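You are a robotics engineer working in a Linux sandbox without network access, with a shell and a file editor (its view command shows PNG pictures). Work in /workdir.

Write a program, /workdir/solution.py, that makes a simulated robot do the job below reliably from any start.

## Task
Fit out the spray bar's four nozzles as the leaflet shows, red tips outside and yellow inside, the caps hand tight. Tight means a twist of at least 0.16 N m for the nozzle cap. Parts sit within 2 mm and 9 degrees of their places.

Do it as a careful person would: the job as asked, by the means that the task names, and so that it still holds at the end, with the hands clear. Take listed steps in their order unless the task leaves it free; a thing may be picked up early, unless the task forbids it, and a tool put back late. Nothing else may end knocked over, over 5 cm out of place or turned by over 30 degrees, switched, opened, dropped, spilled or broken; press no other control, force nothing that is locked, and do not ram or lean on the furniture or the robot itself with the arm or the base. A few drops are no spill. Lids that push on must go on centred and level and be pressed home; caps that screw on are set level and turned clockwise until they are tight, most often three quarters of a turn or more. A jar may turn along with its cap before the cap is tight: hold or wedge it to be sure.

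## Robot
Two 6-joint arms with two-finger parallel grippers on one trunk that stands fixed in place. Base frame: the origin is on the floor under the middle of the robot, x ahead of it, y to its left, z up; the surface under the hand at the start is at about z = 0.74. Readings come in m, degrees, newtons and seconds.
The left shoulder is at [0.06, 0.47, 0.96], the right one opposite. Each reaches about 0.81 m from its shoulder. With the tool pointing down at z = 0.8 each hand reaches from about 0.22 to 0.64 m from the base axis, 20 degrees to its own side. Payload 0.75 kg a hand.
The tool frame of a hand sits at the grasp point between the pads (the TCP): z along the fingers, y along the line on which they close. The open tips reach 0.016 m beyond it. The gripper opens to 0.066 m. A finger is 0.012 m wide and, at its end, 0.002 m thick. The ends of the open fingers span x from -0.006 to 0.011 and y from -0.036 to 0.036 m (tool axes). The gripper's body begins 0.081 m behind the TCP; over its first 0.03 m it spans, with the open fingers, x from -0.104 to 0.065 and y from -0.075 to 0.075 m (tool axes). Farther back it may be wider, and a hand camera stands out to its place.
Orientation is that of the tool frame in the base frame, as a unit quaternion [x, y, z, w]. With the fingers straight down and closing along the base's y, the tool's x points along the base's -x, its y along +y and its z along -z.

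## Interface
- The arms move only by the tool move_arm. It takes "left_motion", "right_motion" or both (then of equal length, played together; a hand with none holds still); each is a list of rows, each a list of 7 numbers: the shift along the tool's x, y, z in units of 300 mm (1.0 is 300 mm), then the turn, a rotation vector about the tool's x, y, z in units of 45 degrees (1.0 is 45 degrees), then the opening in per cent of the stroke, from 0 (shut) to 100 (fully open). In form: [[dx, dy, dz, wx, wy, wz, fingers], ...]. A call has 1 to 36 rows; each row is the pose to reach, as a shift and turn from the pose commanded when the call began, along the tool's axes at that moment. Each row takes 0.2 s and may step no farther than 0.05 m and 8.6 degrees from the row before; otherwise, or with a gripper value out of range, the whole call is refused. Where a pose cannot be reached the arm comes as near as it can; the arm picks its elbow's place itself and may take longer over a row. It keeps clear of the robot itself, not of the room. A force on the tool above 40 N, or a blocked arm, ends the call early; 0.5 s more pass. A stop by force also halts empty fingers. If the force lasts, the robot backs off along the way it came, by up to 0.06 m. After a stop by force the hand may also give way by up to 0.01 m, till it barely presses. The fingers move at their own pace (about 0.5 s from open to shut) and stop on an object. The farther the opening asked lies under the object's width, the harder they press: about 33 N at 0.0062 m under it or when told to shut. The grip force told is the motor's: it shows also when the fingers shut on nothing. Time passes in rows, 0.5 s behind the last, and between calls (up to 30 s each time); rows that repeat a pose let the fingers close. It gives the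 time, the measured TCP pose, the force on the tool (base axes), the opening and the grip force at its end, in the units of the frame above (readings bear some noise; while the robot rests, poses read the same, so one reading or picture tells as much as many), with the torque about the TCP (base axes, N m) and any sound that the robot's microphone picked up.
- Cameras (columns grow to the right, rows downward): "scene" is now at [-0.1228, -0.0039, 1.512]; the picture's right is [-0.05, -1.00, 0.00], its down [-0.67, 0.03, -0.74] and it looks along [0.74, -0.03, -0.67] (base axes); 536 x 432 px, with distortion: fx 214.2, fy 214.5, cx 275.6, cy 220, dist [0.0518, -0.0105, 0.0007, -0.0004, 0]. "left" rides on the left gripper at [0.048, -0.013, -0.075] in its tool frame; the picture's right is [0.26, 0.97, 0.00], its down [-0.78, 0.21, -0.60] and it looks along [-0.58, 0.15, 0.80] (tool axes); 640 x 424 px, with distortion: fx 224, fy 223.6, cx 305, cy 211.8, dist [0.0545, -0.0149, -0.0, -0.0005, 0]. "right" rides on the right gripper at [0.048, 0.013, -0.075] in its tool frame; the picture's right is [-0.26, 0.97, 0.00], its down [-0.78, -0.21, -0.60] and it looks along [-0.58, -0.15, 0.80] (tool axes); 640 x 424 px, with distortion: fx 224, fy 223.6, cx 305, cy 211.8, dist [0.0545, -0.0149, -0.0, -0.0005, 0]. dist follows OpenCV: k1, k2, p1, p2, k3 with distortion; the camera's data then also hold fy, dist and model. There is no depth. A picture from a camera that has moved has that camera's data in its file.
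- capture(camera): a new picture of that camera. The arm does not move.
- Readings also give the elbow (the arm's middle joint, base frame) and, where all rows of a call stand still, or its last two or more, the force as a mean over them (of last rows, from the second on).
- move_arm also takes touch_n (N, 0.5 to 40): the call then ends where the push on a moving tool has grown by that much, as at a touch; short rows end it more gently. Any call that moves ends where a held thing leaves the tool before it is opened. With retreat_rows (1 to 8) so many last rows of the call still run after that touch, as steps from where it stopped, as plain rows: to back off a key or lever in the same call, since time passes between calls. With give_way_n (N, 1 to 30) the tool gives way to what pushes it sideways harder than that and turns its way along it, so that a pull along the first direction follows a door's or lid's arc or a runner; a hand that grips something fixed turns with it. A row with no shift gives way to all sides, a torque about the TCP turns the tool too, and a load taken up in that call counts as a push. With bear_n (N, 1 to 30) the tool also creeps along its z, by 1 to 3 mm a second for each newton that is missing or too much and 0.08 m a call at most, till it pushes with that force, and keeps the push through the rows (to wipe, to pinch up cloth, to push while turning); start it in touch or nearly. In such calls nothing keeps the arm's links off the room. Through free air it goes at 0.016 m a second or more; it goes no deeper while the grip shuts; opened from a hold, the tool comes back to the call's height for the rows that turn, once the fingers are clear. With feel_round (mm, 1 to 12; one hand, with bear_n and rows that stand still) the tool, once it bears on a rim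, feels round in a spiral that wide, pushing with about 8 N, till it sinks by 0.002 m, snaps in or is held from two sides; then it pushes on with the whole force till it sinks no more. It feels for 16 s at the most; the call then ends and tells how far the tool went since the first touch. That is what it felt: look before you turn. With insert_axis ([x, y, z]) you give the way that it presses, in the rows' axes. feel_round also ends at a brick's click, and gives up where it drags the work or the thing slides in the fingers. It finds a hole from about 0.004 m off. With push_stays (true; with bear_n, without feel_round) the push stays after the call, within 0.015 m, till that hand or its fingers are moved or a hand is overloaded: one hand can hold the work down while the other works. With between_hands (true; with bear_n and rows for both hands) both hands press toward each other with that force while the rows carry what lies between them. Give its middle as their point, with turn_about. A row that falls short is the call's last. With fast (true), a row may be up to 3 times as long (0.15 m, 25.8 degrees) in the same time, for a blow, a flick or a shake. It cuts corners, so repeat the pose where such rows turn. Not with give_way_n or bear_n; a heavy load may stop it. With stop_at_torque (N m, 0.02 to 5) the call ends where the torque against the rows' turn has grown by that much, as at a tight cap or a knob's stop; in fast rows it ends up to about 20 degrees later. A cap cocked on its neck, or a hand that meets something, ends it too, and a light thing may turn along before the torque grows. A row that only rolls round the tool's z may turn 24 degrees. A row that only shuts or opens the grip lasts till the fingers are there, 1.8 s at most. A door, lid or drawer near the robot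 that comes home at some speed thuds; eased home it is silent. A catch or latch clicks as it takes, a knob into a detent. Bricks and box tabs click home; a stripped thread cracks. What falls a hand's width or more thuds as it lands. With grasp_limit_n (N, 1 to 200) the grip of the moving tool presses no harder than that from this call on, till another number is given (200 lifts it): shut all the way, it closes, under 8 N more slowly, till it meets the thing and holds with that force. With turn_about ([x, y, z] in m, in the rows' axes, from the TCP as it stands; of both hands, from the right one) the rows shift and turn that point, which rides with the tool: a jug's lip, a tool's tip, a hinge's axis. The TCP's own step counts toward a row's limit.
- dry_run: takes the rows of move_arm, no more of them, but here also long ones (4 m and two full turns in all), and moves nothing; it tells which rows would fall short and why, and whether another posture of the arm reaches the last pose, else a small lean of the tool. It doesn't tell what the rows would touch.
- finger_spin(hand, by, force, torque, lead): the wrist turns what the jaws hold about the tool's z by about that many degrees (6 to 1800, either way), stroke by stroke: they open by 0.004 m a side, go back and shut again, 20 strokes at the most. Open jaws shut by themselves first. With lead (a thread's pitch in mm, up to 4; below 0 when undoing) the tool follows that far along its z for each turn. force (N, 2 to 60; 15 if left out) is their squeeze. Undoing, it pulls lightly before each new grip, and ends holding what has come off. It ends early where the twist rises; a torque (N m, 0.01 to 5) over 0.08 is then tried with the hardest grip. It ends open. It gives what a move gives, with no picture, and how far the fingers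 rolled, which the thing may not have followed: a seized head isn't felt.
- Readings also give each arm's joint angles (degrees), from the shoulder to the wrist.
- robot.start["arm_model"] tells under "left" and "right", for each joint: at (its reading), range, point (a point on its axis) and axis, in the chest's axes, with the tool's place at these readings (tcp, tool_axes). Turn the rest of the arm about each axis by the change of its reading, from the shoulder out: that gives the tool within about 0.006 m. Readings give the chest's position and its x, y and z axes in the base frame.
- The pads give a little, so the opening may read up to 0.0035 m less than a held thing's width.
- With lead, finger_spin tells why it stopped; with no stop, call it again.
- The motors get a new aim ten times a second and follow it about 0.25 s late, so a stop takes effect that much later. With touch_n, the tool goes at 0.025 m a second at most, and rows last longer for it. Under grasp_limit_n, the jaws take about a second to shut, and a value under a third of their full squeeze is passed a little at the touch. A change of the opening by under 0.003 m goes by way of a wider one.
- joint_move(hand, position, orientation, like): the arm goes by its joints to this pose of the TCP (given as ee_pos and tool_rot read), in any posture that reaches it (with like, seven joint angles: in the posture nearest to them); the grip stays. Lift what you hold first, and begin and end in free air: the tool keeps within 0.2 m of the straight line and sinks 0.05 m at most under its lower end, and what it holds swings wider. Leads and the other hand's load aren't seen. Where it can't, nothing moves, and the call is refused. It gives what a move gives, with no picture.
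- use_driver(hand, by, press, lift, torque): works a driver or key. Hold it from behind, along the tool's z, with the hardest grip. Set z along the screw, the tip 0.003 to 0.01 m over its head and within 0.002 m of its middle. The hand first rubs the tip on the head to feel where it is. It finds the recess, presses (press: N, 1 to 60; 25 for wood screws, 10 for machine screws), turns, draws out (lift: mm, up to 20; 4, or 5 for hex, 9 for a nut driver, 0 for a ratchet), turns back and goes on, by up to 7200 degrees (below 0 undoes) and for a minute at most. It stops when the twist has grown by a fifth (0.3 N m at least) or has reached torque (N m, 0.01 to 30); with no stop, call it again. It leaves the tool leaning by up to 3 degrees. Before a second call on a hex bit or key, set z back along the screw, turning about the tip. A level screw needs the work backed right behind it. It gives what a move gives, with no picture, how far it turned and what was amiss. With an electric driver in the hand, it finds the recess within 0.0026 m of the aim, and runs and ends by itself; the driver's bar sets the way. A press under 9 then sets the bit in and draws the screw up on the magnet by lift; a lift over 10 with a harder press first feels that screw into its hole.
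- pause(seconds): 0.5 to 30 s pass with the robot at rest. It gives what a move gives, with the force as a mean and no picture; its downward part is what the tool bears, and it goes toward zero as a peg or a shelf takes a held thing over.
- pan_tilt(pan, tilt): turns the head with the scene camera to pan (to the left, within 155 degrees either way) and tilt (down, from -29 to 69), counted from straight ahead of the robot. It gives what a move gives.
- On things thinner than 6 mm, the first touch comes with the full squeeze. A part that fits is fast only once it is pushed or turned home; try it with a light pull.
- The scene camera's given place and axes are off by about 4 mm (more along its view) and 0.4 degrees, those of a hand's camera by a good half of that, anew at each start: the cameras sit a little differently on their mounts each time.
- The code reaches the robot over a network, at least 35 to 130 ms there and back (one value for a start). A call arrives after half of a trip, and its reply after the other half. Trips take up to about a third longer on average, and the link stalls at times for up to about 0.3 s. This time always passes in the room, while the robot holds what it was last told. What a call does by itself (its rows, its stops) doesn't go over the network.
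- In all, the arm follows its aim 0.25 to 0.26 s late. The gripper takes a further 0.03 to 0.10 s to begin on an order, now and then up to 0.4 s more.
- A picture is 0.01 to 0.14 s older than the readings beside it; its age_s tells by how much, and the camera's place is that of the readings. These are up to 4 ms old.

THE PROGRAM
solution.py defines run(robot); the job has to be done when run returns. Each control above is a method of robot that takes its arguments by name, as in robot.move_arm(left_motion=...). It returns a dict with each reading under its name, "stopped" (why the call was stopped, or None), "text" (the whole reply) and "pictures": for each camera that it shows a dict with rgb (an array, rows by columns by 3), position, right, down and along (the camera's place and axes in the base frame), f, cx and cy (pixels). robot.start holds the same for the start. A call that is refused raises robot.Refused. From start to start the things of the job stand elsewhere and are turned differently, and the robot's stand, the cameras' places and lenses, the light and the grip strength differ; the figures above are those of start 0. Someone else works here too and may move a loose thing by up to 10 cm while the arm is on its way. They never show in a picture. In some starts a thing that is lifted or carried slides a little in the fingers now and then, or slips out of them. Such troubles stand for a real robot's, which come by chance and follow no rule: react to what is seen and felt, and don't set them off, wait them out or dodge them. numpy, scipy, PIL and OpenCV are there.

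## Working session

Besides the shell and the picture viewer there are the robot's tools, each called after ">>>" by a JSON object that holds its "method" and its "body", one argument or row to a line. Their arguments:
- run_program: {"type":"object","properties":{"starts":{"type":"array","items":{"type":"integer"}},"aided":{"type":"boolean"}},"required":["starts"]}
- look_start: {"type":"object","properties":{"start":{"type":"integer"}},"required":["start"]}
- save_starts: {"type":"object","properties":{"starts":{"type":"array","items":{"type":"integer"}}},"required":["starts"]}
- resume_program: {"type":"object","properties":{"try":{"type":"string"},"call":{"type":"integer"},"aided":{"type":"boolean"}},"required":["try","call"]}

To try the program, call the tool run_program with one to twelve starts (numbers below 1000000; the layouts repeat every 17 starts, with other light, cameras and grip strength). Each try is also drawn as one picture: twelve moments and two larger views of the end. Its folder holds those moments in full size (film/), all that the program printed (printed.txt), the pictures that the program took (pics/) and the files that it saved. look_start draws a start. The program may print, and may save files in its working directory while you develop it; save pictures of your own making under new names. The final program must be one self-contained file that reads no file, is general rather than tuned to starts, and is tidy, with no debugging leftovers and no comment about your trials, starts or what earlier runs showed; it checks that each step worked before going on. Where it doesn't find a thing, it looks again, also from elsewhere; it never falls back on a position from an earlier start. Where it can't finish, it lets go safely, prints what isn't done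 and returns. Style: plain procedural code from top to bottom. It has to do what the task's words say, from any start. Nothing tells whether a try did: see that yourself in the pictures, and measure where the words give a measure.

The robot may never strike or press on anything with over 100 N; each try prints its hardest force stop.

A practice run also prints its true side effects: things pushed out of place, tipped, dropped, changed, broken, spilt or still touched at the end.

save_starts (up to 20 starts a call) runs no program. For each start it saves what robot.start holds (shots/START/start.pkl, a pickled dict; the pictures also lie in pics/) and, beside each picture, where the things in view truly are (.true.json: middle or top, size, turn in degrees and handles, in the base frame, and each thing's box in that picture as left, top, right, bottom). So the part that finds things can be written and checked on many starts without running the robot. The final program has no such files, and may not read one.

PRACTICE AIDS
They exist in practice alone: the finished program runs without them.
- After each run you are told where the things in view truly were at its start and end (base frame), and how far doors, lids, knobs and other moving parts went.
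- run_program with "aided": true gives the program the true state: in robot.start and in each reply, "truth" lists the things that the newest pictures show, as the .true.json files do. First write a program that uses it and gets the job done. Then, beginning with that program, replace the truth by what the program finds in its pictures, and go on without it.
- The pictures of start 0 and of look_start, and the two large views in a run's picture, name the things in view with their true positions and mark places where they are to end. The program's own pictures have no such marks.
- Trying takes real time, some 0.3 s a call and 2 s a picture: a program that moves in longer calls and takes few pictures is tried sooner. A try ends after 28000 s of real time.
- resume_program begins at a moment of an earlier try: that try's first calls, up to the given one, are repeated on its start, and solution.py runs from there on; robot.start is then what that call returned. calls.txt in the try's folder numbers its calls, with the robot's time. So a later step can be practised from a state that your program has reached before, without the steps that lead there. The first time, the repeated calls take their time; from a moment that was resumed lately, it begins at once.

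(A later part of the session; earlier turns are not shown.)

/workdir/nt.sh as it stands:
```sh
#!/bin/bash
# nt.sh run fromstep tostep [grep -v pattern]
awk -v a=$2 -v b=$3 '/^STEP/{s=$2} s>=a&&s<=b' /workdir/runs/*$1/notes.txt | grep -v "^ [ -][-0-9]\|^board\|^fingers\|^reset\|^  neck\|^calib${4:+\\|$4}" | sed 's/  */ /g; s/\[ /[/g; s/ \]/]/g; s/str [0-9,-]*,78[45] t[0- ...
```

```bash
cd /workdir && cat src/50_looking.py src/60_finding.py
```

```text
# ---------------------------------------------------------------- looking and calibrating

def make_view(picture):
    free = np.zeros(picture["rgb"].shape[:2], np.uint8)
    free[3:-3, 3:-3] = 1
    return {"smooth": cv2.GaussianBlur(np.asarray(picture["rgb"], np.uint8), (0, 0), 0.7),
            "lens": np.r_[picture["f"], picture["fy"], picture["cx"], picture["cy"], picture["dist"]],
            "camera": camera_pose(picture), "free": free}


def mask_fingers(arm, view, margin=5):
    view["free"][3:-3, 3:-3] = 1
    for side in (-1, 1):
        corners = apply(inverse(arm["camera"]), on_finger(FINGER_HULL, view["width"], side))
        hull = cv2.convexHull(np.rint(project(view["lens"], corners)).astype(np.int32))
        cv2.fillConvexPoly(view["free"], hull, 0)
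        cv2.polylines(view["free"], [hull], True, 0, margin)


def look(world, arm):
    """A picture from this hand, placed by the arm's readings."""
    reply = world["robot"].capture(camera=arm["hand"])
    view = make_view(reply["pictures"][arm["hand"]])
    view.update(hand=arm["hand"], q=arm["q"], width=arm["width"], camera=true_camera(arm, arm["q"]))
    mask_fingers(arm, view)
    trace(world, arm, "look", reply, view=view)  #dev
    return view


def find_board(world):
    """The board's pose from the head camera: the greenest rectangle of its size."""
    view = make_view(world["robot"].capture(camera="scene")["pictures"]["scene"])
    world["calls"] += 1  #dev
    height, step = TABLE_TOP + BOARD_THICK, 4.0
    grid = np.stack([*np.mgrid[100:900:step, -700:700:step], np.full((200, 350), height)], axis=-1)
    colours = np.log(10.0 + sample(view["smooth"], pixels_of(view, grid)))
    green = np.clip(colours[..., 1] - colours[..., 0], -0.3, 0.3).astype(np.float32)
    offsets = np.stack([*np.mgrid[-55:56, -95:96], np.zeros((111, 191))], axis=-1) * step
    found = []
    for yaw in range(-12, 13):
        beyond = (np.abs((offsets @ turn(Z, yaw))[..., :2]) - BOARD_HALF).max(axis=-1)
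        pattern = (-np.sign(beyond) * (np.abs(beyond) < 25)).astype(np.float32)
        scores = cv2.filter2D(green, -1, pattern / np.abs(pattern).sum())
        best = np.unravel_index(scores.argmax(), scores.shape)
        found.append((scores[best], pose(grid[best], turn(Z, yaw))))
    score, board = max(found, key=lambda item: item[0])
    note("board", score, board[:3, 3], board[1, 0])  #dev
    if score < 0.03:
        raise RuntimeError("the board was not seen")
    return board


def calibrate_fingers(arm, views):
    """Find where the hand's camera sits from where it sees the ends of the open fingers."""
    blend = {"smooth": sum(view["smooth"] / np.float32(len(views)) for view in views),
             "lens": views[0]["lens"], "camera": arm["camera"],
             "free": np.ones_like(views[0]["free"])}
    guesses = [pose((x, y, z)) for x in (-4, 0, 4) for y in (-4, 0, 4) for z in (-5, 0, 5)]
    place, score = best_fit([blend], finger_edges(np.median([view["width"] for view in views])),
                            guesses, [3, 3, 3, 0, 0, 0], (10, 6, 3, 2))
    note("fingers", arm["hand"], place[:3, 3], score)  #dev
    if score < 0.6:
        raise RuntimeError("the fingers were not seen")
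    arm["camera"] = inverse(place) @ arm["camera"]
    for view in views:
        mask_fingers(arm, view)


def arm_rows(arm, q, match):
    """Pixels that edges move with errors in the arm's base, its joints and its hand."""
    tool, jacobian = forward(arm, q + arm["offsets"])
    grip = grip_pose(arm, q)
    return -np.c_[twist_rows(match, arm["points"][1]), twist_rows(match, tool[:3, 3]) @ jacobian,
                  twist_rows(match, grip[:3, 3]) @ block_diag(grip[:3, :3], grip[:3, :3])]


def calibrate_arms(world, views):
    """Fit the errors in each arm's geometry, and the board's place, to the pictures."""
    state, board = np.zeros(39), world["board"]
    spread = ([1.5] * 3 + [0.01] * 3 + [0.05] * 6 + [1] * 3 + [0.005] * 3) * 2 + [4, 4, 0.01]
    for reach in (36, 24, 14, 9, 6, 4, 3, 3, None):
        for arm, errors in zip(world["arms"].values(), state[:36].reshape(2, 6, 3)):
            shoulder = arm["points"][1]
            arm["base"] = pose(shoulder + errors[0], rotation(errors[1])) @ pose(-shoulder)
            arm["offsets"] = errors[2:4].flatten()
            arm["end"] = pose(FINGERTIP + errors[4], rotation(errors[5]))
        world["board"] = pose(board[:3, 3] + (*state[36:38], 0),
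                              rotation(state[38] * Z) @ board[:3, :3])
        world["bar"] = world["board"] @ BAR_ON_BOARD
        if reach is None:
            break
        rows, matches = [], []
        for view in views:
            arm, column = world["arms"][view["hand"]], 18 * HANDS.index(view["hand"])
            view["camera"] = true_camera(arm, view["q"])
            for model, place in ((BOARD, world["board"]), (BAR, world["bar"])):
                match = match_edges(view, model, place, reach)
                match["clear"] *= (reach < 10) | (model["tone"][match["chosen"]] == "green")
                block = np.zeros((len(match["offset"]), len(state)))
                block[:, column:column + 18] = arm_rows(arm, view["q"], match)
                block[:, 36:] = twist_rows(match, world["board"][:3, 3])[:, [0, 1, 5]]
                rows.append(block)
                matches.append(match)
        match = joined(matches)
        state += robust_step(np.vstack(rows), match["offset"], 0.6 / reach * match["clear"], state,
                             spread, reach / 3)
    note("calibration", (state * (([1] * 3 + [57.3] * 9 + [1] * 3 + [57.3] * 3) * 2 + [1, 1, 57.3])).round(1), agreement(match, 2).mean(), agreement(match, .7).mean())  #dev
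    if agreement(match, 2).mean() < 0.35:
        raise RuntimeError("the pictures do not fit the board")


def place_camera(world, view):
    """Correct the camera's pose by the edges of the board and the bar."""
    state = np.zeros(6)
    for reach in (6, 3, 2):
        eye = view["camera"][:3, 3]
        matches = [match_edges(view, BOARD, world["board"], reach),
                   match_edges(view, BAR, world["bar"], reach)]
        match = joined(matches)
        step = robust_step(-twist_rows(match, eye), match["offset"], 0.3 * match["clear"], state,
                           [1.2] * 3 + [0.004] * 3, reach / 3)
        state += step
        view["camera"] = pose(eye + step[:3], rotation(step[3:]) @ view["camera"][:3, :3])
    view["fit"] = state * [1, 1, 1, 57.3, 57.3, 57.3], agreement(match).sum()  #dev


def sight(world, arm):
    """A picture placed by the board and the bar, with the way from it to the arm's own reckoning."""
    view = look(world, arm)
    place_camera(world, view)
    view["to_arm"] = true_camera(arm, view["q"]) @ inverse(view["camera"])
    return view


def viewpoint(arm, point, preferred, lean=30.0):
    """An easy pose with the fingers' ends at the point, its heading near the preferred one."""
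    choices = []
    for heading in range(0, 360, 15):
        grip = pose(point, hand_axes(preferred + heading, lean))
        room = length((apply(grip, (-60, 0, -130)) - arm["points"][1])[:2])
        if room > 190 and ease(arm, solve_joints(arm, grip)) > 8:
            choices.append((min(heading, 360 - heading), grip))
    return min(choices, key=lambda choice: choice[0])[1] if choices else None


def survey(world, arm):
    """Pictures of this arm's side of the table from many postures."""
    views, side = [], SIDE[arm["hand"]]
    for x, height, swing, across in ((-185, 125, 40, (-110, 10, 130, 250, 370)),
                                     (-60, 150, 180, (420, 300, 180)),
                                     (40, 125, -35, (420, 290, 160, 40)),
                                     (-70, 125, -30, (-100, 20, 170))):
        for y in across:
            point = np.array([world["board"][0, 3] + x, side * y, TABLE_TOP + height])
            reach = (point - arm["points"][1]) * (1, 1, 0)
            point += unit(reach) * max(0.0, 260 - length(reach))
            grip = viewpoint(arm, point, bearing(arm, point) + side * swing)
            if grip is not None:
                travel(world, arm, grip, STROKE)
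                views.append(look(world, arm))
    park(world, arm)
    return views


# ---------------------------------------------------------------- finding the parts

CELL = 1.5
LEAST_SCORE = 0.33  # share of a part's outline that has to show

# What marks a part in a map from above: the map's height over the ground, a mix of its colours,
# the size of the spot, the radius at which the spot has ended, and its least strength.
CUES = [
    (("red",), 6, (1, -1.3, 0.3), 2.5, 13, 0.15),
    (("blue",), 6, (-0.5, -0.5, 1), 2.5, 13, 0.15),
    (("yellow", "core"), 6, (0.3, 0.7, -1), 2.5, 13, 0.1),
    (("cap",), 6, (0.3, -1.3, 1), 6, 23, 0.015),
    (("strainer",), 24, (-0.33, -0.33, -0.33), 1, 5.5, 0.15),
    (("strainer",), 6, (0.53, -0.53, 1), 2.5, 16, 0.12),
]


def on_board(world, points):
    return apply(inverse(world["board"]), points)


def beyond_board(world, points):
    return (np.abs(on_board(world, points)[..., :2]) - BOARD_HALF).max(axis=-1)


def ground(world, points, margin=0.0):
    """The height of the board or the table under these points."""
    return TABLE_TOP + BOARD_THICK * (beyond_board(world, points) < margin)


def board_screen(world):
    return [(BOARD["solids"][0], world["board"])]


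def depth_below(kind, axes):
    """How far a part that is turned like this reaches down from its middle."""
    return -(PARTS[kind]["rows"][:, 0] @ axes[2]).min()


def half_height(kind):
    return depth_below(kind, np.eye(3))


def tilt_of(place):
    return angle_between(place[:3, 2], Z)


def colour_map(views, grid):
    """The mean logarithmic colour that the pictures show at these points, and how many do."""
    total, weights, counts = 0.0, 1e-6, 0
    for view in views:
        pixels, rays = pixels_of(view, grid), grid - view["camera"][:3, 3]
        distance = np.linalg.norm(rays, axis=-1)
        seen = is_free(view, pixels) & (rays[..., 2] < -0.6 * distance)
        weight = (seen * (200 / distance) ** 3)[..., None]
        total = total + weight * np.log(15.0 + sample(view["smooth"], pixels))
        weights, counts = weights + weight, counts + seen
    return (total / weights).astype(np.float32), counts


def spots(values, size, radius, least):
    """The cells that stand out from nearly all of a ring around them, strongest first."""
    cells = np.stack(np.indices(values.shape)[::-1], axis=-1)
    fine = cv2.GaussianBlur(values, (0, 0), min(size, 2) / CELL)
    around = np.sort([sample(fine, cells + offset) for offset in circle(radius / CELL, 12)], axis=0)
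    strength = cv2.GaussianBlur(values, (0, 0), size / CELL) - around[-3]
    strength = cv2.GaussianBlur(strength, (0, 0), 0.5 * size / CELL)
    peaks = np.argwhere((strength == cv2.dilate(strength, np.ones((13, 13)))) & (strength > least))
    return sorted(map(tuple, peaks), key=lambda peak: -strength[peak])


def resting_poses(kind, point, tilts):
    """Ways in which a part may stand, lean or lie on this point."""
    turns = [turn(Z, side) @ turn(Y, tilt) @ turn(Z, 30 * (side >= 180))
             for tilt in tilts for side in (range(0, 360, 30) if tilt % 180 else (0, 20, 40))]
    return [pose(point + depth_below(kind, axes) * Z, axes) for axes in turns]


def nearest_views(views, point, count):
    seeing = [view for view in views if is_free(view, pixels_of(view, point))]
    return sorted(seeing, key=lambda view: length(view["camera"][:3, 3] - point))[:count]


def make_part(kind, place, score):
    if kind == "core" and place[2, 2] < 0:  # a core is the same either way up
        place = place @ pose(axes=turn(X, 180))
    return {"kind": kind, "place": place, "score": score, "inspected": False}


def identify(world, views, kinds, point):
    """The part of one of these kinds that best explains what the pictures show on this point.

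    Unless it may lean on the board's edge, a part most likely stands level.
    """
    fits, may_lean = [], -3 < beyond_board(world, point) < 20
    for kind in kinds:
        for tilts, play, favour in (((0, 180), 0.0, 0.01 if may_lean else 0.12), ((40, 90, 140), 0.2, 0)):
            place, score = best_fit(views, PARTS[kind], resting_poses(kind, point, tilts),
                                    [3, 3, 2, play, play, 0.2], (6, 4, 3, 2), board_screen(world))
            fits.append((score + favour, make_part(kind, place, score)))
    return max(fits, key=lambda fit: fit[0])[1]


def find_parts(world, views):
    """The loose parts that the pictures show."""
    cells = np.stack(np.mgrid[-196:170:CELL, -600:560:CELL], axis=-1)
    grid = apply(world["board"], np.dstack([cells, np.zeros(cells.shape[:2])]))
    grid[..., 2] = ground(world, grid, 1.0)
    maps = {height: colour_map(views, grid + height * Z) for height in (6, 24)}
    covered = cv2.erode(np.uint8(maps[6][1] >= 2), np.ones((11, 11))) > 0
    covered &= (np.abs(cells - BAR_ON_BOARD[:2, 3]) > (24, 158)).any(axis=-1)
    for holder in HOLDERS:
        covered &= np.linalg.norm(cells - holder[:2, 3], axis=-1) > 11
    parts = []
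    for kinds, height, mix, size, edge, least in CUES:
        for cell in spots(maps[height][0] @ np.float32(mix), size, edge, least):
            taken = any(length((part["place"][:3, 3] - grid[cell])[:2]) < RADII[part["kind"]] + 4
                        for part in parts)
            if covered[cell] and not taken:
                part = identify(world, nearest_views(views, grid[cell] + 6 * Z, 6), kinds, grid[cell])
                if part["score"] > LEAST_SCORE + 0.1:
                    parts.append(part)
    return parts


def take_stock(world):
    """Look the table over with both hands: calibrate the arms, find the board and the parts."""
    make_way(world, None)
    world["board"], views = find_board(world), []
    for arm in world["arms"].values():
        own = survey(world, arm)
        calibrate_fingers(arm, own)
        views += own
    calibrate_arms(world, views)
    for view in views:
        place_camera(world, view)
    world["parts"] = find_parts(world, views)
    note("parts", *["%s %.2f t%d" % (p["kind"][:3], p["score"], tilt_of(p["place"])) for p in world["parts"]])  #dev


def views_around(world, arm, point, heading):
    """Close, slanting pictures of a point from the sides that the arm can reach."""
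    views = []
    for side in heading + np.arange(0, 360, 90):
        for lean in (-15, 0, 15, 30):
            axes = hand_axes(side, lean)
            line_of_sight = axes @ unit(np.array([-0.3, 0.0, 1.0]))
            eye = point + line_of_sight * (point[2] - CLEAR_HEIGHT - 80) / -line_of_sight[2]
            grip = pose(eye - axes @ arm["camera"][:3, 3], axes)
            grip[2, 3] = max(grip[2, 3], CLEAR_HEIGHT)
            if ease(arm, solve_joints(arm, grip)) > 4 and headroom(world, arm, grip, STROKE) > 0:
                travel(world, arm, grip, STROKE)
                views.append(sight(world, arm))
                break
    return views


def inspect(world, arm, part):
    """Find from close by how a part stands or lies."""
    centre = part["place"][:3, 3]
    make_way(world, arm)
    views = views_around(world, arm, centre, azimuth(part["place"][:3, 2]) + 20)
    if len(views) > 1:
        part.update(identify(world, views, [part["kind"]], np.r_[centre[:2], ground(world, centre)]))
    part["inspected"] = True
    note("  inspect", part["kind"], [v["n"] for v in views], part["score"], part["place"][:3, 3], "tilt", tilt_of(part["place"]), azimuth(part["place"][:3, 2]), true(centre))  #dev
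```

```bash
cd /workdir && ./nt.sh 028_start34 8 15 "refit\|stroke\|   top\|  in hand" | head -120
```

```text
STEP 8 red 0 call 305 time 532.7
 direct 12.0
 pick left red [0 32 0] err [-0.6 0. 0.1] 2 T:red 490,130,761 t0
 closed 9.9 [-1.0 1.1 -0.5]
 down red 0 [0.0 0.4 -3.7] left 1.2 106 T:red 532,244,812 t9
 open 107 T:red 531,245,811 t0
 on neck 108 red 0.6 [0.3 -0.1 1.9] other 0.8 [0.2 1.3 4.8] 15.0 T:red 531,245,811 t0
 indirect 2.93
 pick left red [45 30 0] err [0.5 0.3 -0.6] 2 T:red 531,245,811 t0
 closed 9.9 [0.6 0.7 -0.6]
 set down [370.0 106.2 761.5] tilt 2.6 gap -0.3 [-1.1 2.2 -3.0]
 on neck 113 red 0.2 [0.3 -0.2 0.8] other 0.2 [0.2 0.9 3.] 13.2 T:cor 531,244,800 t0
 direct 12.0
 pick left red [270 32 0] err [0. -1.1 0.5] 3 T:red 375,108,761 t0
 closed 9.9 [0.1 -0.4 -0.3]
 down red 0 [0.1 -0.1 -4.2] left 0.7 119 T:red 531,243,812 t8
 open 120 T:red 530,244,811 t0
 on neck 121 red 0.7 [-0.0 -0.1 1.9] other 0.8 [-0.5 0.7 4.3] 11.1 T:red 530,244,811 t0
 indirect -1.99
 pick left red [45 30 0] err [-0.5 0.7 -0.4] 2 T:red 530,244,811 t0
 closed 9.9 [-0.2 0.1 -0.4]
 set down [371.4 107.1 761.5] tilt 4.9 gap -0.5 [-1.2 1.5 -3.2]
 on neck 126 red 0.2 [-0.1 -0.1 0.9] other 0.2 [-0.5 1.0 3.0] 13.6 T:cor 530,245,800 t0
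 direct 12.0
 pick left red [270 32 0] err [0.0 -0.3 -0.9] 2 T:red 376,108,761 t0
 closed 9.9 [0.4 -0.1 -0.4]
 down red 0 [-0.4 0.7 -5.6] left -0.6 132 T:red 532,244,811 t1
 open 133 T:red 530,245,811 t0
 on neck 134 red 0.7 [0.0 -0.2 1.7] other 0.8 [-0.3 0.7 4.4] 11.8 T:red 530,245,811 t0
 indirect -0.24
 pick left red [45 30 0] err [0.4 -0.2 1.7] 2 T:red 530,245,811 t0
 closed 9.7 [1.3 -0.8 0.2]
 set down [372.1 106.5 761.5] tilt 3.2 gap -0.3 [-1.8 2.0 -3.7]
 on neck 139 red 0.2 [-0.0 -0.1 0.5] other 0.2 [-0.2 1.1 2.2] 13.6 T:cor 530,245,800 t0
 direct 12.0
 pick left red [270 32 0] err [0.7 -0.7 0.3] 4 T:red 376,108,761 t0
 closed 9.9 [2. -0.3 0.4]
 down red 0 [0.5 1.0 -3.8] left 1.1 145 T:red 532,244,812 t9
 open 146 T:cor 531,245,800 t0;red 530,245,811 t0
 on neck 147 red 0.7 [-0.1 -0.2 1.2] other 0.8 [-0.6 0.8 3.6] 12.6 T:red 530,245,811 t0
 indirect -5.51
 pick left red [315 30 0] err [-0.5 -0.4 -1.] 3 T:red 530,245,811 t0
 closed 9.7 [-0.1 -0.0 -0.6]
 set down [370.2 107.7 761.5] tilt 3.4 gap -0.7 [-0.0 1.1 -2.1]
 on neck 152 red 0.2 [-0.0 -0.0 1.0] other 0.2 [-0.5 1.2 2.6] 13.8 T:cor 530,245,800 t0
 direct 12.0
 pick left red [270 32 0] err [-0.6 0.1 -0.5] 1 T:red 375,109,761 t0
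 closed 9.9 [1.1 -0.3 -0.3]
 down red 0 [2.0 3.1 0.9] left 5.9 158 T:red 535,243,817 t8
 down red 1.0 [1.8 4.7 -0.6] left 4.3 159 T:red 536,244,816 t3
 down red 1.8 [1.4 3.8 -1.5] left 3.5 160 T:red 535,244,816 t3
 down red 0 [1.0 0.9 -2.6] left 2.3 163 T:red 532,244,815 t9
 down red 1.0 [0.4 0.6 -5.7] left -0.7 164 T:red 531,245,812 t8
 open 165 T:red 531,245,811 t0
 on neck 166 red 0.6 [0.1 -0.0 1.9] other 0.8 [-0.2 0.9 4.8] 12.2 T:red 531,245,811 t0
 indirect 2.99
 pick left red [45 30 0] err [1. -0.3 -0.6] 1 T:red 531,245,811 t0
 closed 9.7 [1.4 -0.8 -0.5]
 set down [371.2 107.1 761.5] tilt 1.5 gap -0.1 [-0.9 1.5 -3.4]
 on neck 171 red 0.2 [0.1 -0.4 0.4] other 0.3 [0.4 1.1 2.6] 14.7 T:cor 530,244,800 t0
 direct 12.0
 pick left red [270 32 0] err [0.7 -0.2 -0.1] 3 T:red 376,108,761 t0
 closed 9.7 [1.7 0.4 -0.5]
 down red 0 [0.4 0.6 -4.4] left 0.6 177 T:red 531,244,812 t8
 open 178 T:cor 531,244,800 t0;red 530,245,811 t0
 on neck 179 red 0.7 [0.2 0. 1.3] other 0.8 [-0.1 1.2 4.0] 14.2 T:red 531,245,811 t0
STEP 9 yellow 1 call 589 time 1009.6
 direct 12.0
 pick left yellow [315 32 0] err [0.4 -0.5 -0.3] 3 T:yel 325,-128,761 t0
 closed 9.9 [0.0 -0.2 -0.7]
 down yellow 0 [0.6 -0.9 -4.9] left 0.1 185 T:yel 532,154,812 t9;
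 open 186 T:yel 530,155,811 t0;
 on neck 187 yellow 0.7 [0.1 -0.1 2.6] other 0.8 [-0.1 1.2 5.1] 12.7 T:yel 530,155,811 t0;
 indirect 5.18
 pick left yellow [45 30 0] err [0.7 -0.6 0.7] 1 T:yel 530,155,811 t0;
 closed 9.9 [0.5 -0.3 -0.8]
 set down [371.2 106.2 761.5] tilt 2.2 gap -0.2 [-1.5 2.4 -4.2]
 on neck 192 yellow 0.3 [-0.5 0.0 -4.1] other 0.4 [-0.1 0.0 -1.2] 28.4 T:cor 529,155,800 t180
STEP 10 yellow 2 call 640 time 1115.1
 direct 12.0
 pick left yellow [270 32 0] err [-0.2 -0.7 -1.] 1 T:yel 375,108,761 t0
 closed 9.9 [0.3 -0.4 -0.0]
 down yellow 0 [0.8 0.4 -3.3] left 1.6 198 T:yel 532,64,812 t9
 down yellow 1.0 [0.8 0.2 -3.8] left 1.1 199 T:yel 531,64,812 t9
 open 200 T:yel 530,65,811 t0
 on neck 201 yellow 0.8 [-0.2 0.1 1.4] other 0.8 [-0.2 -0.0 1.2] 3.7 T:yel 530,65,811 t0
STEP 11 red 3 call 670 time 1150.1
 direct 12.0
 pick right red [345 32 0] err [0.3 -0.8 0.7] 3 T:red 397,-113,761 t0
 closed 9.7 [1.1 0.8 0.9]
 down red 0 [0.6 -0.2 -4.3] left 0.6 207 T:red 531,-25,812 t8
 open 208 T:red 530,-26,811 t0
 on neck 209 red 0.7 [-0.0 0.1 0.9] other 0.8 [-0.5 -1.5 4.2] 16.4 T:red 530,-26,811 t0
STEP 12 cap 0 call 698 time 1201.5
 direct 12.0
 pick left cap [270 32 0] err [0.6 -0.6 -0.9] 1 T:cap 374,235,763 t0
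 closed 30.0 [0.1 -0.5 -0.5]
 down cap 0 [0.4 0.4 -10.1] left -0.1 215 T:red 530,244,811 t0;cap 531,244,808 t0
 open 216 T:red 530,244,811 t0;cap 531,244,808 t0
 on neck 217 cap 0.7 [0.1 -0.5 0.1] other 0.7 [0.2 -0.8 -0.0] 1.7 T:red 530,244,811 t0;cap 531,244,808 t0
HINDRANCE stopped in row 4 (left hand): the torque grew by the amount asked
 on neck 220 cap 0.7 [-0.5 0.2 -4.6] other 0.7 [-0.6 0.1 -4.7] 1.3 T:red 529,245,811 t0;cap 530,245,803 t0
HINDRANCE stopped in row 4 (left hand): the torque grew by the amount asked
STEP 13 cap 1 call 781 time 1398.9
 direct 8.23
 pick left cap [315 41 0] err [0.4 -0.2 0.7] 4 T:cap 494,-106,763 t0
 closed 30.0 [0.5 0.3 -2.2]
 down cap 0 [1.4 0.1 -9.0] left 0.9 227 T:cor 530,155,800 t180;cap 529,156,809 t0
 open 228 T:cor 530,155,800 t180;cap 530,155,808 t0
 on neck 229 cap 0.8 [-0.0 0.3 0.2] other 0.8 [0.1 0.3 0.1] 1.8 T:cor 530,155,800 t180;cap 530,155,808 t0
HINDRANCE stopped in row 5 (left hand): the torque grew by the amount asked
 on neck 232 cap 0.8 [0.1 0.4 -4.1] other 0.8 [0.4 0.3 -4.2] 2.1 T:cor 529,156,800 t180;cap 530,155,803 t0
HINDRANCE stopped in row 8 (left hand): the torque grew by the amount asked
STEP 14 cap 2 call 869 time 1615.1
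 direct 11.7
 pick right cap [345 37 0] err [0.6 -0.2 -0.2] 2 T:cap 494,-171,763 t0
 closed 29.6 [0.7 0.2 0.0]
 down cap 0 [1.8 0.0 -6.2] left 3.7 239 T:yel 530,66,811 t0;cap 530,65,808 t0
 down cap 1.0 [2.1 -0.1 -6.5] left 3.4 240 T:yel 530,66,811 t0;cap 530,65,808 t0
 down cap 1.8 [1.9 -0.3 -8.8] left 1.1 241 T:yel 530,65,811 t0;cap 530,64,808 t0
```

```bash
cd /workdir && cat src/20_shapes.py src/25_models.py src/30_edges.py; cat t15.py
```

```text
# ---------------------------------------------------------------- shapes
# A shape is a set of convex solids with sample points along their edges. An edge's tone gives the
# ways in which the (logarithmic) colour may change across it, from the inside to the outside.

TONES = {
    "dark": [(0.33, 0.33, 0.33)] * 2, "bright": [(-0.33, -0.33, -0.33)] * 2,
    "green": [(1.0, -1.0, 0.0)] * 2, "red": [(-0.6, 0.6, 0.0)] * 2,
    "yellow": [(-0.5, -0.35, 0.55)] * 2, "blue": [(0.6, 0.0, -0.6)] * 2,
    "brass": [(-0.3, -0.4, 0.7), (-0.4, 0.0, 0.0)], "grey": [(0.1, 1.25, -0.35), (-0.55, 0.6, -1.0)],
}


def circle(radius, count=24):
    angles = 2 * np.pi * np.arange(count) / count
    return radius * np.c_[np.cos(angles), np.sin(angles)]


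def prism(corners, low, high, tone, place=np.eye(4), spacing=2.0):
    """A convex polygon (corners anticlockwise) drawn out along z."""
    corners = np.c_[corners, np.zeros(len(corners))]
    following = np.roll(corners, -1, axis=0)
    normals = unit(np.cross(following - corners, Z))
    rows = []
    for a, b, normal, before in zip(corners, following, normals, np.roll(normals, 1, axis=0)):
        for start, end, other in ((a + low * Z, b + low * Z, -Z), (a + high * Z, b + high * Z, Z),
                                  (a + low * Z, a + high * Z, before)):
            count = max(1, round(length(end - start) / spacing))
            rows += [(start + (end - start) * (k + 0.5) / count, unit(end - start),
                      unit(normal + other), normal, other) for k in range(count)]
    rows = np.array(rows) @ place[:3, :3].T
    rows[:, 0] += place[:3, 3]
    faces = np.vstack([normals, -Z, Z]) @ place[:3, :3].T
    levels = np.r_[(normals * corners).sum(axis=1), -low, high] + faces @ place[:3, 3]
    return {"rows": rows, "tone": tone, "faces": faces, "levels": levels}


def cylinder(radius, low, high, tone, place=np.eye(4)):
    return prism(circle(1.006 * radius), low, high, tone, place)


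def box(x0, x1, y0, y1, low, high, tone, spacing=3.0):
    return prism([(x0, y0), (x1, y0), (x1, y1), (x0, y1)], low, high, tone, spacing=spacing)


def ring(radius, height, tone, place=np.eye(4)):
    """A circle that shows on a face, such as the mouth of a hole."""
    out = np.c_[circle(1.0), np.zeros(24)]
    up = np.tile(Z, (24, 1))
    rows = np.stack([radius * out + height * Z, np.cross(up, out), out, up, -up], axis=1)
    rows = rows @ place[:3, :3].T
    rows[:, 0] += place[:3, 3]
    return {"rows": rows, "tone": tone}


def line(start, end, outward, tone):
    count = round(length(np.subtract(end, start)))
    rows = [(point, unit(np.subtract(end, start)), outward, Z, -Z)
            for point in np.linspace(start, end, count + 1)[1:-1]]
    return {"rows": np.array(rows, float), "tone": tone}


def shape(*pieces):
    drawn = [piece for piece in pieces if piece["tone"]]
    counts = [len(piece["rows"]) for piece in drawn]
    return {
        "rows": np.concatenate([piece["rows"] for piece in drawn]),
        "tone": np.repeat([piece["tone"] for piece in drawn], counts),
        "colour": np.repeat([TONES[piece["tone"]] for piece in drawn], counts, axis=0),
        "painted": np.repeat(["faces" not in piece for piece in drawn], counts),
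        "solids": [piece for piece in pieces if "faces" in piece],
    }


def entry_along(solid, eye, rays):
    """How far along each ray it enters the solid (infinite where it misses)."""
    room = solid["levels"] - solid["faces"] @ eye
    speed = rays @ solid["faces"].T
    reach = room / np.where(np.abs(speed) < 1e-9, 1e-9, speed)
    enters = np.where(speed < -1e-9, reach, 0).max(axis=1)
    leaves = np.where(speed < -1e-9, np.inf, reach).min(axis=1)
    return np.where(enters < leaves, enters, np.inf)


def outline(model, eye):
    """The edge samples that stand out from this viewpoint, and their outward directions."""
    points, tangents, outward, first, second = model["rows"].transpose(1, 0, 2)
    rays = points - eye
    chosen = np.flatnonzero((first * rays).sum(axis=1) * (second * rays).sum(axis=1) < 0)
    rays, painted = rays[chosen], model["painted"][chosen]
    across = unit(np.cross(tangents[chosen], rays))
    across *= np.sign((across * outward[chosen]).sum(axis=1))[:, None]
    near = 1 - 0.5 / np.linalg.norm(rays, axis=1)
    seen = ~painted | (np.abs((first[chosen] * unit(rays)).sum(axis=1)) > 0.3)
    for solid in model["solids"]:
        alike = ~painted & (model["tone"][chosen] == solid["tone"])
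        entry = entry_along(solid, eye, rays + 0.7 * alike[:, None] * across)
        seen &= np.where(alike, np.isinf(entry), entry > near)
    return chosen[seen], across[seen]


# ---------------------------------------------------------------- the things, as measured
# The board's frame has its origin in the middle of its top, and the bar's on the board under its
# tee. A part's frame is in its middle, with z the way that is up when it is fitted.

BOARD_HALF, BOARD_THICK = np.array([150.0, 320.0]), 14.0
BAR_ON_BOARD = pose((74.4, 0, 0))
NECKS = [pose((0, y, 55)) for y in (135, 45, -45, -135)]
BORE = 8.0
HOLDERS = [pose((-15.3, 75 + 58 * k, 0)) for k in range(4)]

BOARD = shape(
    *[box(-150, 150, -320, 320, low, low + 4.9, None, 2.0) for low in (-5, -BOARD_THICK)],
    box(-150, 150, -320, 320, -0.1, 0, "green", 10.0),
    box(48.5, 60.5, -161.5, 161.5, 0, 9.3, "dark"),
    *[box(48.5, 101.5, low, low + 11.5, 0, 9.3, "dark") for low in (-161.5, 150)],
    *[box(90, 101.5, low, low + 20, 0, 9.3, "dark") for low in (-150, 130)],
    *[ring(3, 10, "bright", pose((x, y, 0))) for x in (54.5, 95.5) for y in (-155.5, 155.5)],
    *[ring(5.5, 10.5, "dark", holder) for holder in HOLDERS],
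    *[cylinder(8.2, 0, 10.5, None, holder) for holder in HOLDERS],
    *[box(59.5, 89.5, neck[1, 3] - 15, neck[1, 3] + 15, 0, 63, None) for neck in NECKS],
    box(67, 83, -135, 135, 10, 26, None), box(65, 120, -10, 10, 8, 28, None))

NECK = shape(box(-14, 14, -14, 14, -46, -25, "dark", 1.5), cylinder(10.5, -16, 0, "dark"),
             cylinder(12, -25, -17, None), ring(BORE, 0, "dark"))
NECK_WALL = box(BORE, 10.5, -4.4, 4.4, -30, 0, None)  # an eighth of it

BAR = shape(
    *[box(-14, 14, neck[1, 3] - 14, neck[1, 3] + 14, 9, 30, "dark") for neck in NECKS],
    *[cylinder(10.5, -16, 0, "dark", neck) for neck in NECKS],
    *[cylinder(12, -25, -17, None, neck) for neck in NECKS],
    box(-10.3, 10.3, -10.3, 10.3, 8.7, 28.3, "brass"), box(5, 45, -10, 10, 8, 28, None),
    cylinder(8, -135, 135, None, pose((0, 0, 18), turn(X, 90))))

PARTS = {
    "strainer": shape(cylinder(7.5, 10, 12, "bright"), ring(3.3, 12, "dark"),
                      cylinder(4.7, -9.5, 10, "grey"), cylinder(5.1, -12, -9.5, "bright")),
    "core": shape(prism(circle(7.5, 6), -4, 4, "brass")),
    **{colour: shape(cylinder(7.4, -7.5, -4, colour), cylinder(5.6, -4, 4.5, colour),
                     cylinder(4, 4.5, 7, colour)) for colour in ("red", "yellow", "blue")},
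    "cap": shape(cylinder(15, -9, 9, "grey"), ring(5.8, 9, "dark"),
                 ring(11.3, 9, "dark", pose(axes=turn(X, 180)))),
}

RADII = {kind: 15.0 if kind == "cap" else 7.5 for kind in PARTS}

# Corners of a finger: y counts outward from its pad, and z back from its end.
FINGER_END = np.array([(5.24, 0, 0), (-5.24, 0, 0)])
FINGER_HULL = np.array([(4.6, 0, 0), (-4.6, 0, 0), (-36, 9.4, -71), (15, 8, -75), (5.5, 36, -37),
                        (20, 50, -60), (-36, 70, -75), (20, 70, -75)])

# Corners of the convex pieces of a hand, from the middle between the fingers' ends.
FINGER = np.array([(5.3, 0, 0), (-5.3, 0, 0), (5.3, 2.5, 0), (-5.3, 2, 0), (9.2, 14.4, -25),
                   (-36, 0, -80), (-36, 30, -80), (18, 0, -80), (18, 40, -80)])
HAND_BODY = [np.array([(x, y, z) for x in xs for y in (-half, half) for z in (front, -135)], float)
             for xs, half, front in (((-40, 25), 76, -92), ((20, 63), 36, -90), ((-108, -30), 26, -116))]


def on_finger(points, width, side):
    return (np.asarray(points) + Y * width / 2) * (1, side, 1)


def finger_edges(width):
    lines = []
    for side in (-1, 1):
        front, back, inner, outer = on_finger([*FINGER_END, (-15.85, 2.89, -30), (9.2, 14.4, -25)],
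                                              width, side)
        lines += [line(front, back, Z, "dark"), line(back, inner, -side * Y, "dark"),
                  line(front, outer, Z, "dark")]
    return shape(*lines)


# ---------------------------------------------------------------- pictures

def project(lens, points):
    """Pixels of points given in the camera's own frame."""
    fx, fy, cx, cy, k1, k2, p1, p2, k3 = lens
    depth = np.maximum(points[..., 2], 1.0)
    x, y = points[..., 0] / depth, points[..., 1] / depth
    r2 = np.minimum(x * x + y * y, 4.0)
    radial = 1 + r2 * (k1 + r2 * (k2 + r2 * k3))
    inside = r2 < 4.0
    u = x * radial + inside * (2 * p1 * x * y + p2 * (r2 + 2 * x * x))
    v = y * radial + inside * (2 * p2 * x * y + p1 * (r2 + 2 * y * y))
    return np.stack([fx * u + cx, fy * v + cy], axis=-1)


def pixels_of(view, points):
    return project(view["lens"], apply(inverse(view["camera"]), points))


def rays_of(view, pixels):
    fx, fy, cx, cy = view["lens"][:4]
    matrix = np.array([[fx, 0, cx], [0, fy, cy], [0, 0, 1]])
    flat = cv2.undistortPoints(np.reshape(pixels, (-1, 1, 2)).astype(float), matrix,
                               view["lens"][4:])[:, 0]
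    return unit(np.c_[flat, np.ones(len(flat))]) @ view["camera"][:3, :3].T


def sample(image, pixels):
    """The image's values at an (n, m, 2) array of pixels."""
    return cv2.remap(image, pixels.astype(np.float32), None, cv2.INTER_LINEAR)


def is_free(view, pixels):
    """Which pixels lie in the picture and clear of the fingers."""
    rows, columns = view["free"].shape
    u = np.clip(np.rint(pixels[..., 0]), 0, columns - 1).astype(int)
    v = np.clip(np.rint(pixels[..., 1]), 0, rows - 1).astype(int)
    return view["free"][v, u] > 0


def strongest(change, colour, steps, favour):
    """Place, strength and index of the best edge along each row of colour changes."""
    strength = (colour @ change.transpose(0, 2, 1)).max(axis=1)
    before, middle, after = strength[:, :-2], strength[:, 1:-1], strength[:, 2:]
    peaks = np.where((middle >= before) & (middle > after), np.maximum(middle, 0), 0)
    best = np.arange(len(peaks)), (peaks * favour).argmax(axis=1)
    bend = np.minimum(before[best] - 2 * middle[best] + after[best], -1e-6)
    offset = steps[best[1]] + np.clip(0.25 * (before[best] - after[best]) / bend, -0.25, 0.25)
    return offset, np.where((peaks * favour)[best] > 0, peaks[best], 0), best[1]


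def match_edges(view, model, place, reach, screens=()):
    """Search the picture across the model's outline, up to reach pixels either way.

    Gives the edge points, how many pixels each moves outward per mm of shift, the offsets at
    which edges were found, and how clear these are (0 to 1). Screens are (solid, pose) pairs
    that may stand in front.
    """
    eye = view["camera"][:3, 3]
    chosen, across = outline(model, apply(inverse(place), eye))
    points = apply(place, model["rows"][chosen, 0])
    keep = is_free(view, pixels_of(view, points))
    for solid, frame in screens:
        keep &= entry_along(solid, apply(inverse(frame), eye), (points - eye) @ frame[:3, :3]) > 0.98
    chosen, points, across = chosen[keep], points[keep], across[keep] @ place[:3, :3].T
    if not len(chosen):
        return {"points": points, "slope": points, "offset": np.zeros(0), "clear": np.zeros(0),
                "chosen": chosen}
    spread = pixels_of(view, points[:, None] + 0.05 * np.vstack([np.zeros(3), np.eye(3)]))
    pixels, per_mm = spread[:, 0], (spread[:, 1:] - spread[:, :1]) / 0.05
    along = unit(np.einsum("nk,nkp->np", model["rows"][chosen, 1] @ place[:3, :3].T, per_mm))
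    normal = along[:, ::-1] * (1, -1)
    normal *= np.sign(np.einsum("nk,nkp,np->n", across, per_mm, normal))[:, None]
    steps = np.arange(-reach - 1.5, reach + 1.51, 0.5)
    line = pixels[:, None] + steps[:, None] * normal[:, None]
    profile = 25 + sum(sample(view["smooth"], line + side * along[:, None]) / 3.0
                       for side in (-1, 0, 1))
    change, level = profile[:, 4:] - profile[:, :-4], profile[:, 2:-2]
    colour, steps = model["colour"][chosen], steps[3:-3]
    rough, _, best = strongest(change / level, colour, steps, np.exp(-0.7 * (steps / reach) ** 2))
    level = level[np.arange(len(best)), best + 1][:, None]
    offset, strength, _ = strongest(change / level, colour, steps,
                                    np.abs(steps - rough[:, None]) < 1.3)
    clear = np.clip((strength - 0.03) / 0.12, 0, 1)
    clear *= is_free(view, pixels + offset[:, None] * normal)
    return {"points": points, "slope": np.einsum("nkp,np->nk", per_mm, normal), "offset": offset,
            "clear": clear, "chosen": chosen}


def twist_rows(match, centre):
    """Pixels that each edge moves for a shift and a small turn about the centre."""
    return np.c_[match["slope"], np.cross(match["points"] - centre, match["slope"])]


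def robust_step(rows, offsets, clear, state, spread, tolerance):
    """The step that best explains the offsets, with state kept to about its spread."""
    prior = np.diag(1.0 / np.asarray(spread, float) ** 2)
    step = np.zeros(rows.shape[1])
    for scale in tolerance * np.array([3, 2, 1.4, 1, 1, 1]):
        weight = clear / (1 + ((offsets - rows @ step) / scale) ** 2) ** 2
        step = np.linalg.solve((rows.T * weight) @ rows + prior,
                               rows.T @ (weight * offsets) - prior @ state)
    return step


def agreement(match, tolerance=1.0):
    return match["clear"] * np.exp(-0.5 * (match["offset"] / tolerance) ** 2)


def joined(matches):
    return {key: np.concatenate([match[key] for match in matches]) for key in matches[0]}


def fit_pose(views, model, place, spread, reaches, screens=()):
    """Move the model, by about spread (shift, then turn), till its outline fits the pictures.

    Of several pictures each has a little play, as its camera's place is not known exactly.
    """
    spread = np.maximum(np.r_[spread, [0.5 * (len(views) > 1)] * 3 * len(views)], 1e-6)
    state = np.zeros(len(spread))
    for reach in reaches:
        matches = [match_edges(view, model, shifted(place, play), reach, screens)
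                   for view, play in zip(views, state[6:].reshape(-1, 3))]
        match = joined(matches)
        rows = np.c_[twist_rows(match, place[:3, 3]), block_diag(*[m["slope"] for m in matches])]
        step = robust_step(rows, match["offset"], match["clear"], state, spread, reach / 3)
        match["offset"] = match["offset"] - rows @ step
        state += step
        place = pose(place[:3, 3] + step[:3], rotation(step[3:6]) @ place[:3, :3])
    return place, match


def share_seen(match):
    tolerance = np.hypot(0.55, 0.4 * np.linalg.norm(match["slope"], axis=1))
    return agreement(match, tolerance).sum() / (len(match["offset"]) + 3)


def best_fit(views, model, guesses, spread, reaches, screens=()):
    """The best of the fits from these poses, and the share of its outline that was seen."""
    for stage, kept in ((reaches[:2], 5), (reaches[1:], 1)):
        fits = [fit_pose(views, model, guess, spread, stage, screens) for guess in guesses]
        fits = sorted(fits, key=lambda fit: -share_seen(fit[1]))[:kept]
        guesses = [place for place, _ in fits]
    return guesses[0], share_seen(fits[0][1])


from dev import *
# t15.py run pkl n:x,y,z ... close-ups
ims=[]
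for spec in sys.argv[1:]:
    r,pk,ns,c=spec.split(':'); run=run_dir(r); w=pickle.load(open(f'{run}/{pk}.pkl','rb'))
    for v in load_views(run,w,only=[int(n) for n in ns.split(',')]): ims.append(np.clip(closeup(v,np.array(eval(c),float),float(os.environ.get('H',30)),float(os.environ.get('H',30))/110)*1.4,0,255).astype(np.uint8))
tile(ims,int(os.environ.get('C',6)))
```

```bash
cd /workdir && cat dev.py; ./nt.sh 028_start34 14 15 "refit\|stroke\|   top\|  in hand" | tail -n +8 | head -50
```

```text
import os
os.environ['OMP_NUM_THREADS']='1'; os.environ['OPENBLAS_NUM_THREADS']='1'
import glob,pickle,sys,time,json
for _f in sorted(glob.glob('/workdir/src/*.py')): exec(compile(open(_f).read(),_f,'exec'))
np.set_printoptions(precision=2,suppress=True,linewidth=170)
def draw(view,matches,scale=2,crop=None,gain=1.3):
    im=np.clip(view['rgb'][:,:,::-1]*gain,0,255).astype(np.uint8); x0=y0=0
    if crop is not None:
        x0,y0,w,h=[int(v) for v in crop]; im=cv2.getRectSubPix(im,(w,h),(x0+(w-1)/2,y0+(h-1)/2))
    im=cv2.resize(im,None,fx=scale,fy=scale,interpolation=cv2.INTER_CUBIC)
    for m in matches:
        if not len(m['points']): continue
        for p,a in zip(pixels_of(view,m['points']),agreement(m)):
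            cv2.circle(im,(int((p[0]-x0+.5)*scale),int((p[1]-y0+.5)*scale)),1,(0,255,0) if a>0.4 else (255,0,255),-1)
    return im
def tile(ims,cols,out='v/a.png'):
    h=max(i.shape[0] for i in ims); w=max(i.shape[1] for i in ims); M=np.zeros(((len(ims)+cols-1)//cols*h,cols*w,3),np.uint8)
    for k,i in enumerate(ims): M[k//cols*h:k//cols*h+i.shape[0],k%cols*w:k%cols*w+i.shape[1]]=i
    cv2.imwrite('/workdir/'+out,M)
def lens_of(p): return np.r_[p['f'],p['fy'],p['cx'],p['cy'],p['dist']]
def read_log(run):
    L=[]
    with open(run+'/log.pkl','rb') as f:
        while True:
            try: L.append(pickle.load(f))
            except Exception: break
    return L
def run_dir(key):
    return sorted(glob.glob(f'/workdir/runs/*{key}'))[-1] if not os.path.isdir(key) else key
def load_views(run,world=None,only=None):
    L=[e for e in read_log(run) if e['kind']=='look']
    files=sorted([f for f in glob.glob(run+'/pics/*.png') if not f.endswith('scene.png') and not os.path.basename(f).startswith('000_')],key=lambda f:int(os.path.basename(f).split('_')[0]))[-len(L):]
    V=[]
    for e,f in zip(L,files):
        if only is not None and e['n'] not in only: continue
        v=dict(e['view']); v['file']=f; v['rgb']=cv2.imread(f)[:,:,::-1].copy(); v['smooth']=cv2.GaussianBlur(v['rgb'],(0,0),.7); v['free']=np.zeros((424,640),np.uint8)
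        if world is not None:
            a=world['arms'][v['hand']]; v['camera']=true_camera(a,v['q']); mask_fingers(a,v); place_camera(world,v)
        V.append(v)
    return V
def truths(s):
    th={}
    for d in glob.glob('/workdir/shots/*'):
        if int(d.split('/')[-1])%17!=s%17: continue
        for c in ['scene','left','right']:
            for t in json.load(open(f'{d}/pics/000_{c}.true.json'))['things']: th[(t['name'],tuple(np.round(t['centre'],2)))]=t
    return list(th.values())
def closeup(v,c,half=25,step=.3,matches=()):
    e=v['camera'][:3,3]; d=unit(c-e); a=unit(np.cross(d,Z+.01*X)); b=np.cross(d,a)
    g=np.mgrid[-half:half:step,-half:half:step]; G=c+g[0][...,None]*b+g[1][...,None]*a
    im=cv2.remap(cv2.imread(v['file']),pixels_of(v,G).astype(np.float32),None,cv2.INTER_CUBIC)
    for m in matches:
        for p,ok in zip(m['points'],agreement(m)):
            p=e+(p-e)*((c-e)@d)/((p-e)@d)-c
            cv2.circle(im,(int((p@a+half)/step),int((p@b+half)/step)),1,(0,255,0) if ok>.4 else (255,0,255),-1)
    return im

def sub(f,*pairs):
    s=open(f).read()
    for a,b in pairs:
        assert s.count(a)==1,(f,a,s.count(a)); s=s.replace(a,b)
    open(f,'w').write(s)
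 open 242 T:yel 530,65,811 t0;cap 530,64,808 t0
 on neck 243 cap 0.6 [0.1 -0.4 -0.2] other 0.6 [0. -0.3 -0.0] 3.8 T:yel 530,65,811 t0;cap 530,64,808 t0
HINDRANCE stopped in row 8 (left hand): the torque grew by the amount asked
 on neck 246 cap 0.6 [0.0 0.1 -4.5] other 0.6 [0.1 0.0 -4.5] 3.0 T:yel 529,66,811 t0;cap 530,65,803 t0
HINDRANCE stopped in row 3 (left hand): the torque grew by the amount asked
STEP 15 cap 3 call 963 time 1849.2
 direct 12.0
 pick right cap [285 32 0] err [-1.8 -1.2 -2.4] 5 T:cap 356,-239,749 t0
 closed 30.0 [-0.0 -0.1 -0.1]
 down cap 0 [2.3 -4.1 -2.1] left 7.8 253 T:red 530,-25,811 t0;cap 536,-25,816 t12
 down cap 1.0 [3.8 -3.7 -4.4] left 5.5 254 T:red 530,-25,811 t0;cap 535,-23,814 t20
 down cap 1.8 [4.0 -1.8 -6.9] left 3.0 255 T:red 531,-25,811 t0;cap 534,-23,812 t30
 set down [358.2 -161.6 763.] tilt 13.8 gap 0.1 [-2.3 0.0 -0.1]
 direct 12.0
 pick right cap [345 32 0] err [-2.4 -0.4 -1.8] 5 T:cap 363,-162,763 t0
 closed 30.2 [1.2 -0.1 0.5]
 down cap 0 [2.7 -4.6 -2.4] left 7.5 263 T:red 531,-25,811 t0;cap 536,-24,816 t13
 down cap 1.0 [3.2 -2.1 -6.9] left 3.0 264 T:red 531,-25,811 t0;cap 533,-24,812 t26
 down cap 1.8 [3.5 -2.1 -7.9] left 2.0 265 T:red 531,-25,811 t0;cap 533,-24,812 t25
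 open 266 T:red 531,-25,811 t0;cap 533,-24,812 t25
 on neck 267 cap 0.3 [1.5 -0.1 -4.7] other 0.7 [3.5 0.9 4.] 23.4 T:red 531,-25,811 t0;cap 533,-24,812 t24
 indirect 3.24
 pick right cap [11. 33. 0.] err [-2.7 0.9 -1.8] 5 T:red 531,-25,811 t0;cap 533,-24,812 t24
 closed 30.4 [0.1 1.1 0.6]
 set down [359.4 -116.8 763.] tilt 10.7 gap -0.2 [-3.2 0.1 -3.0]
 on neck 272 cap 0.3 [-2.5 -0.6 -1.8] other 0.3 [-0.1 -0.5 4.7] 33.1 T:red 531,-25,811 t0
TROUBLE the fingers missed a cap
parts blu 0.9 t0 blu 0.9 t0 blu 0.4 t39el 0.8 t0 cap 0.4 t91 cap 0.7 t0 cap 0.4 t97 str 0.4 t141
call 1152
 on neck 305 cap 0.2 [0.7 -1.4 -4.1] other 0.2 [2.4 1.1 -2.6] 22.9 T:red 530,-24,811 t0
 direct 12.0
 pick right cap [345 32 0] err [-3.4 -1.2 -3.8] 5 T:cap 364,-117,763 t0
TROUBLE the fingers did not get down to a cap
parts blu 0.9 t0 blu 0.9 t0 blu 0.4 t35el 0.8 t0 cap 0.4 t90 cap 0.7 t0 cap 0.4 t83 cap 0.4 t83 cap 0.4 t65 str 0.4 t28 str 0.4 t141 str 0.4 t147
call 1235
 direct 12.0
 pick right cap [300 32 0] err [-2.2 -2.2 -3.8] 5 T:cap 364,-117,763 t0
TROUBLE the fingers did not get down to a cap
parts blu 0.9 t0 blu 0.9 t0el 0.8 t0 cap 0.4 t82 cap 0.7 t0 str 0.4 t32 str 0.4 t140
call 1312
 direct 12.0
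 pick right cap [180 32 0] err [-4.2 -0.4 -3.9] 5 T:cap 364,-117,763 t0
TROUBLE the fingers did not get down to a cap
parts blu 0.9 t0 blu 0.9 t0el 0.8 t0 cap 0.4 t91 cap 0.7 t0 cap 0.4 t88 cap 0.4 t84 str 0.4 t150
call 1389
 direct 12.0
 pick right cap [135 32 0] err [-4.0 -1.9 -3.4] 5 T:cap 364,-117,763 t0
TROUBLE the fingers did not get down to a cap
```

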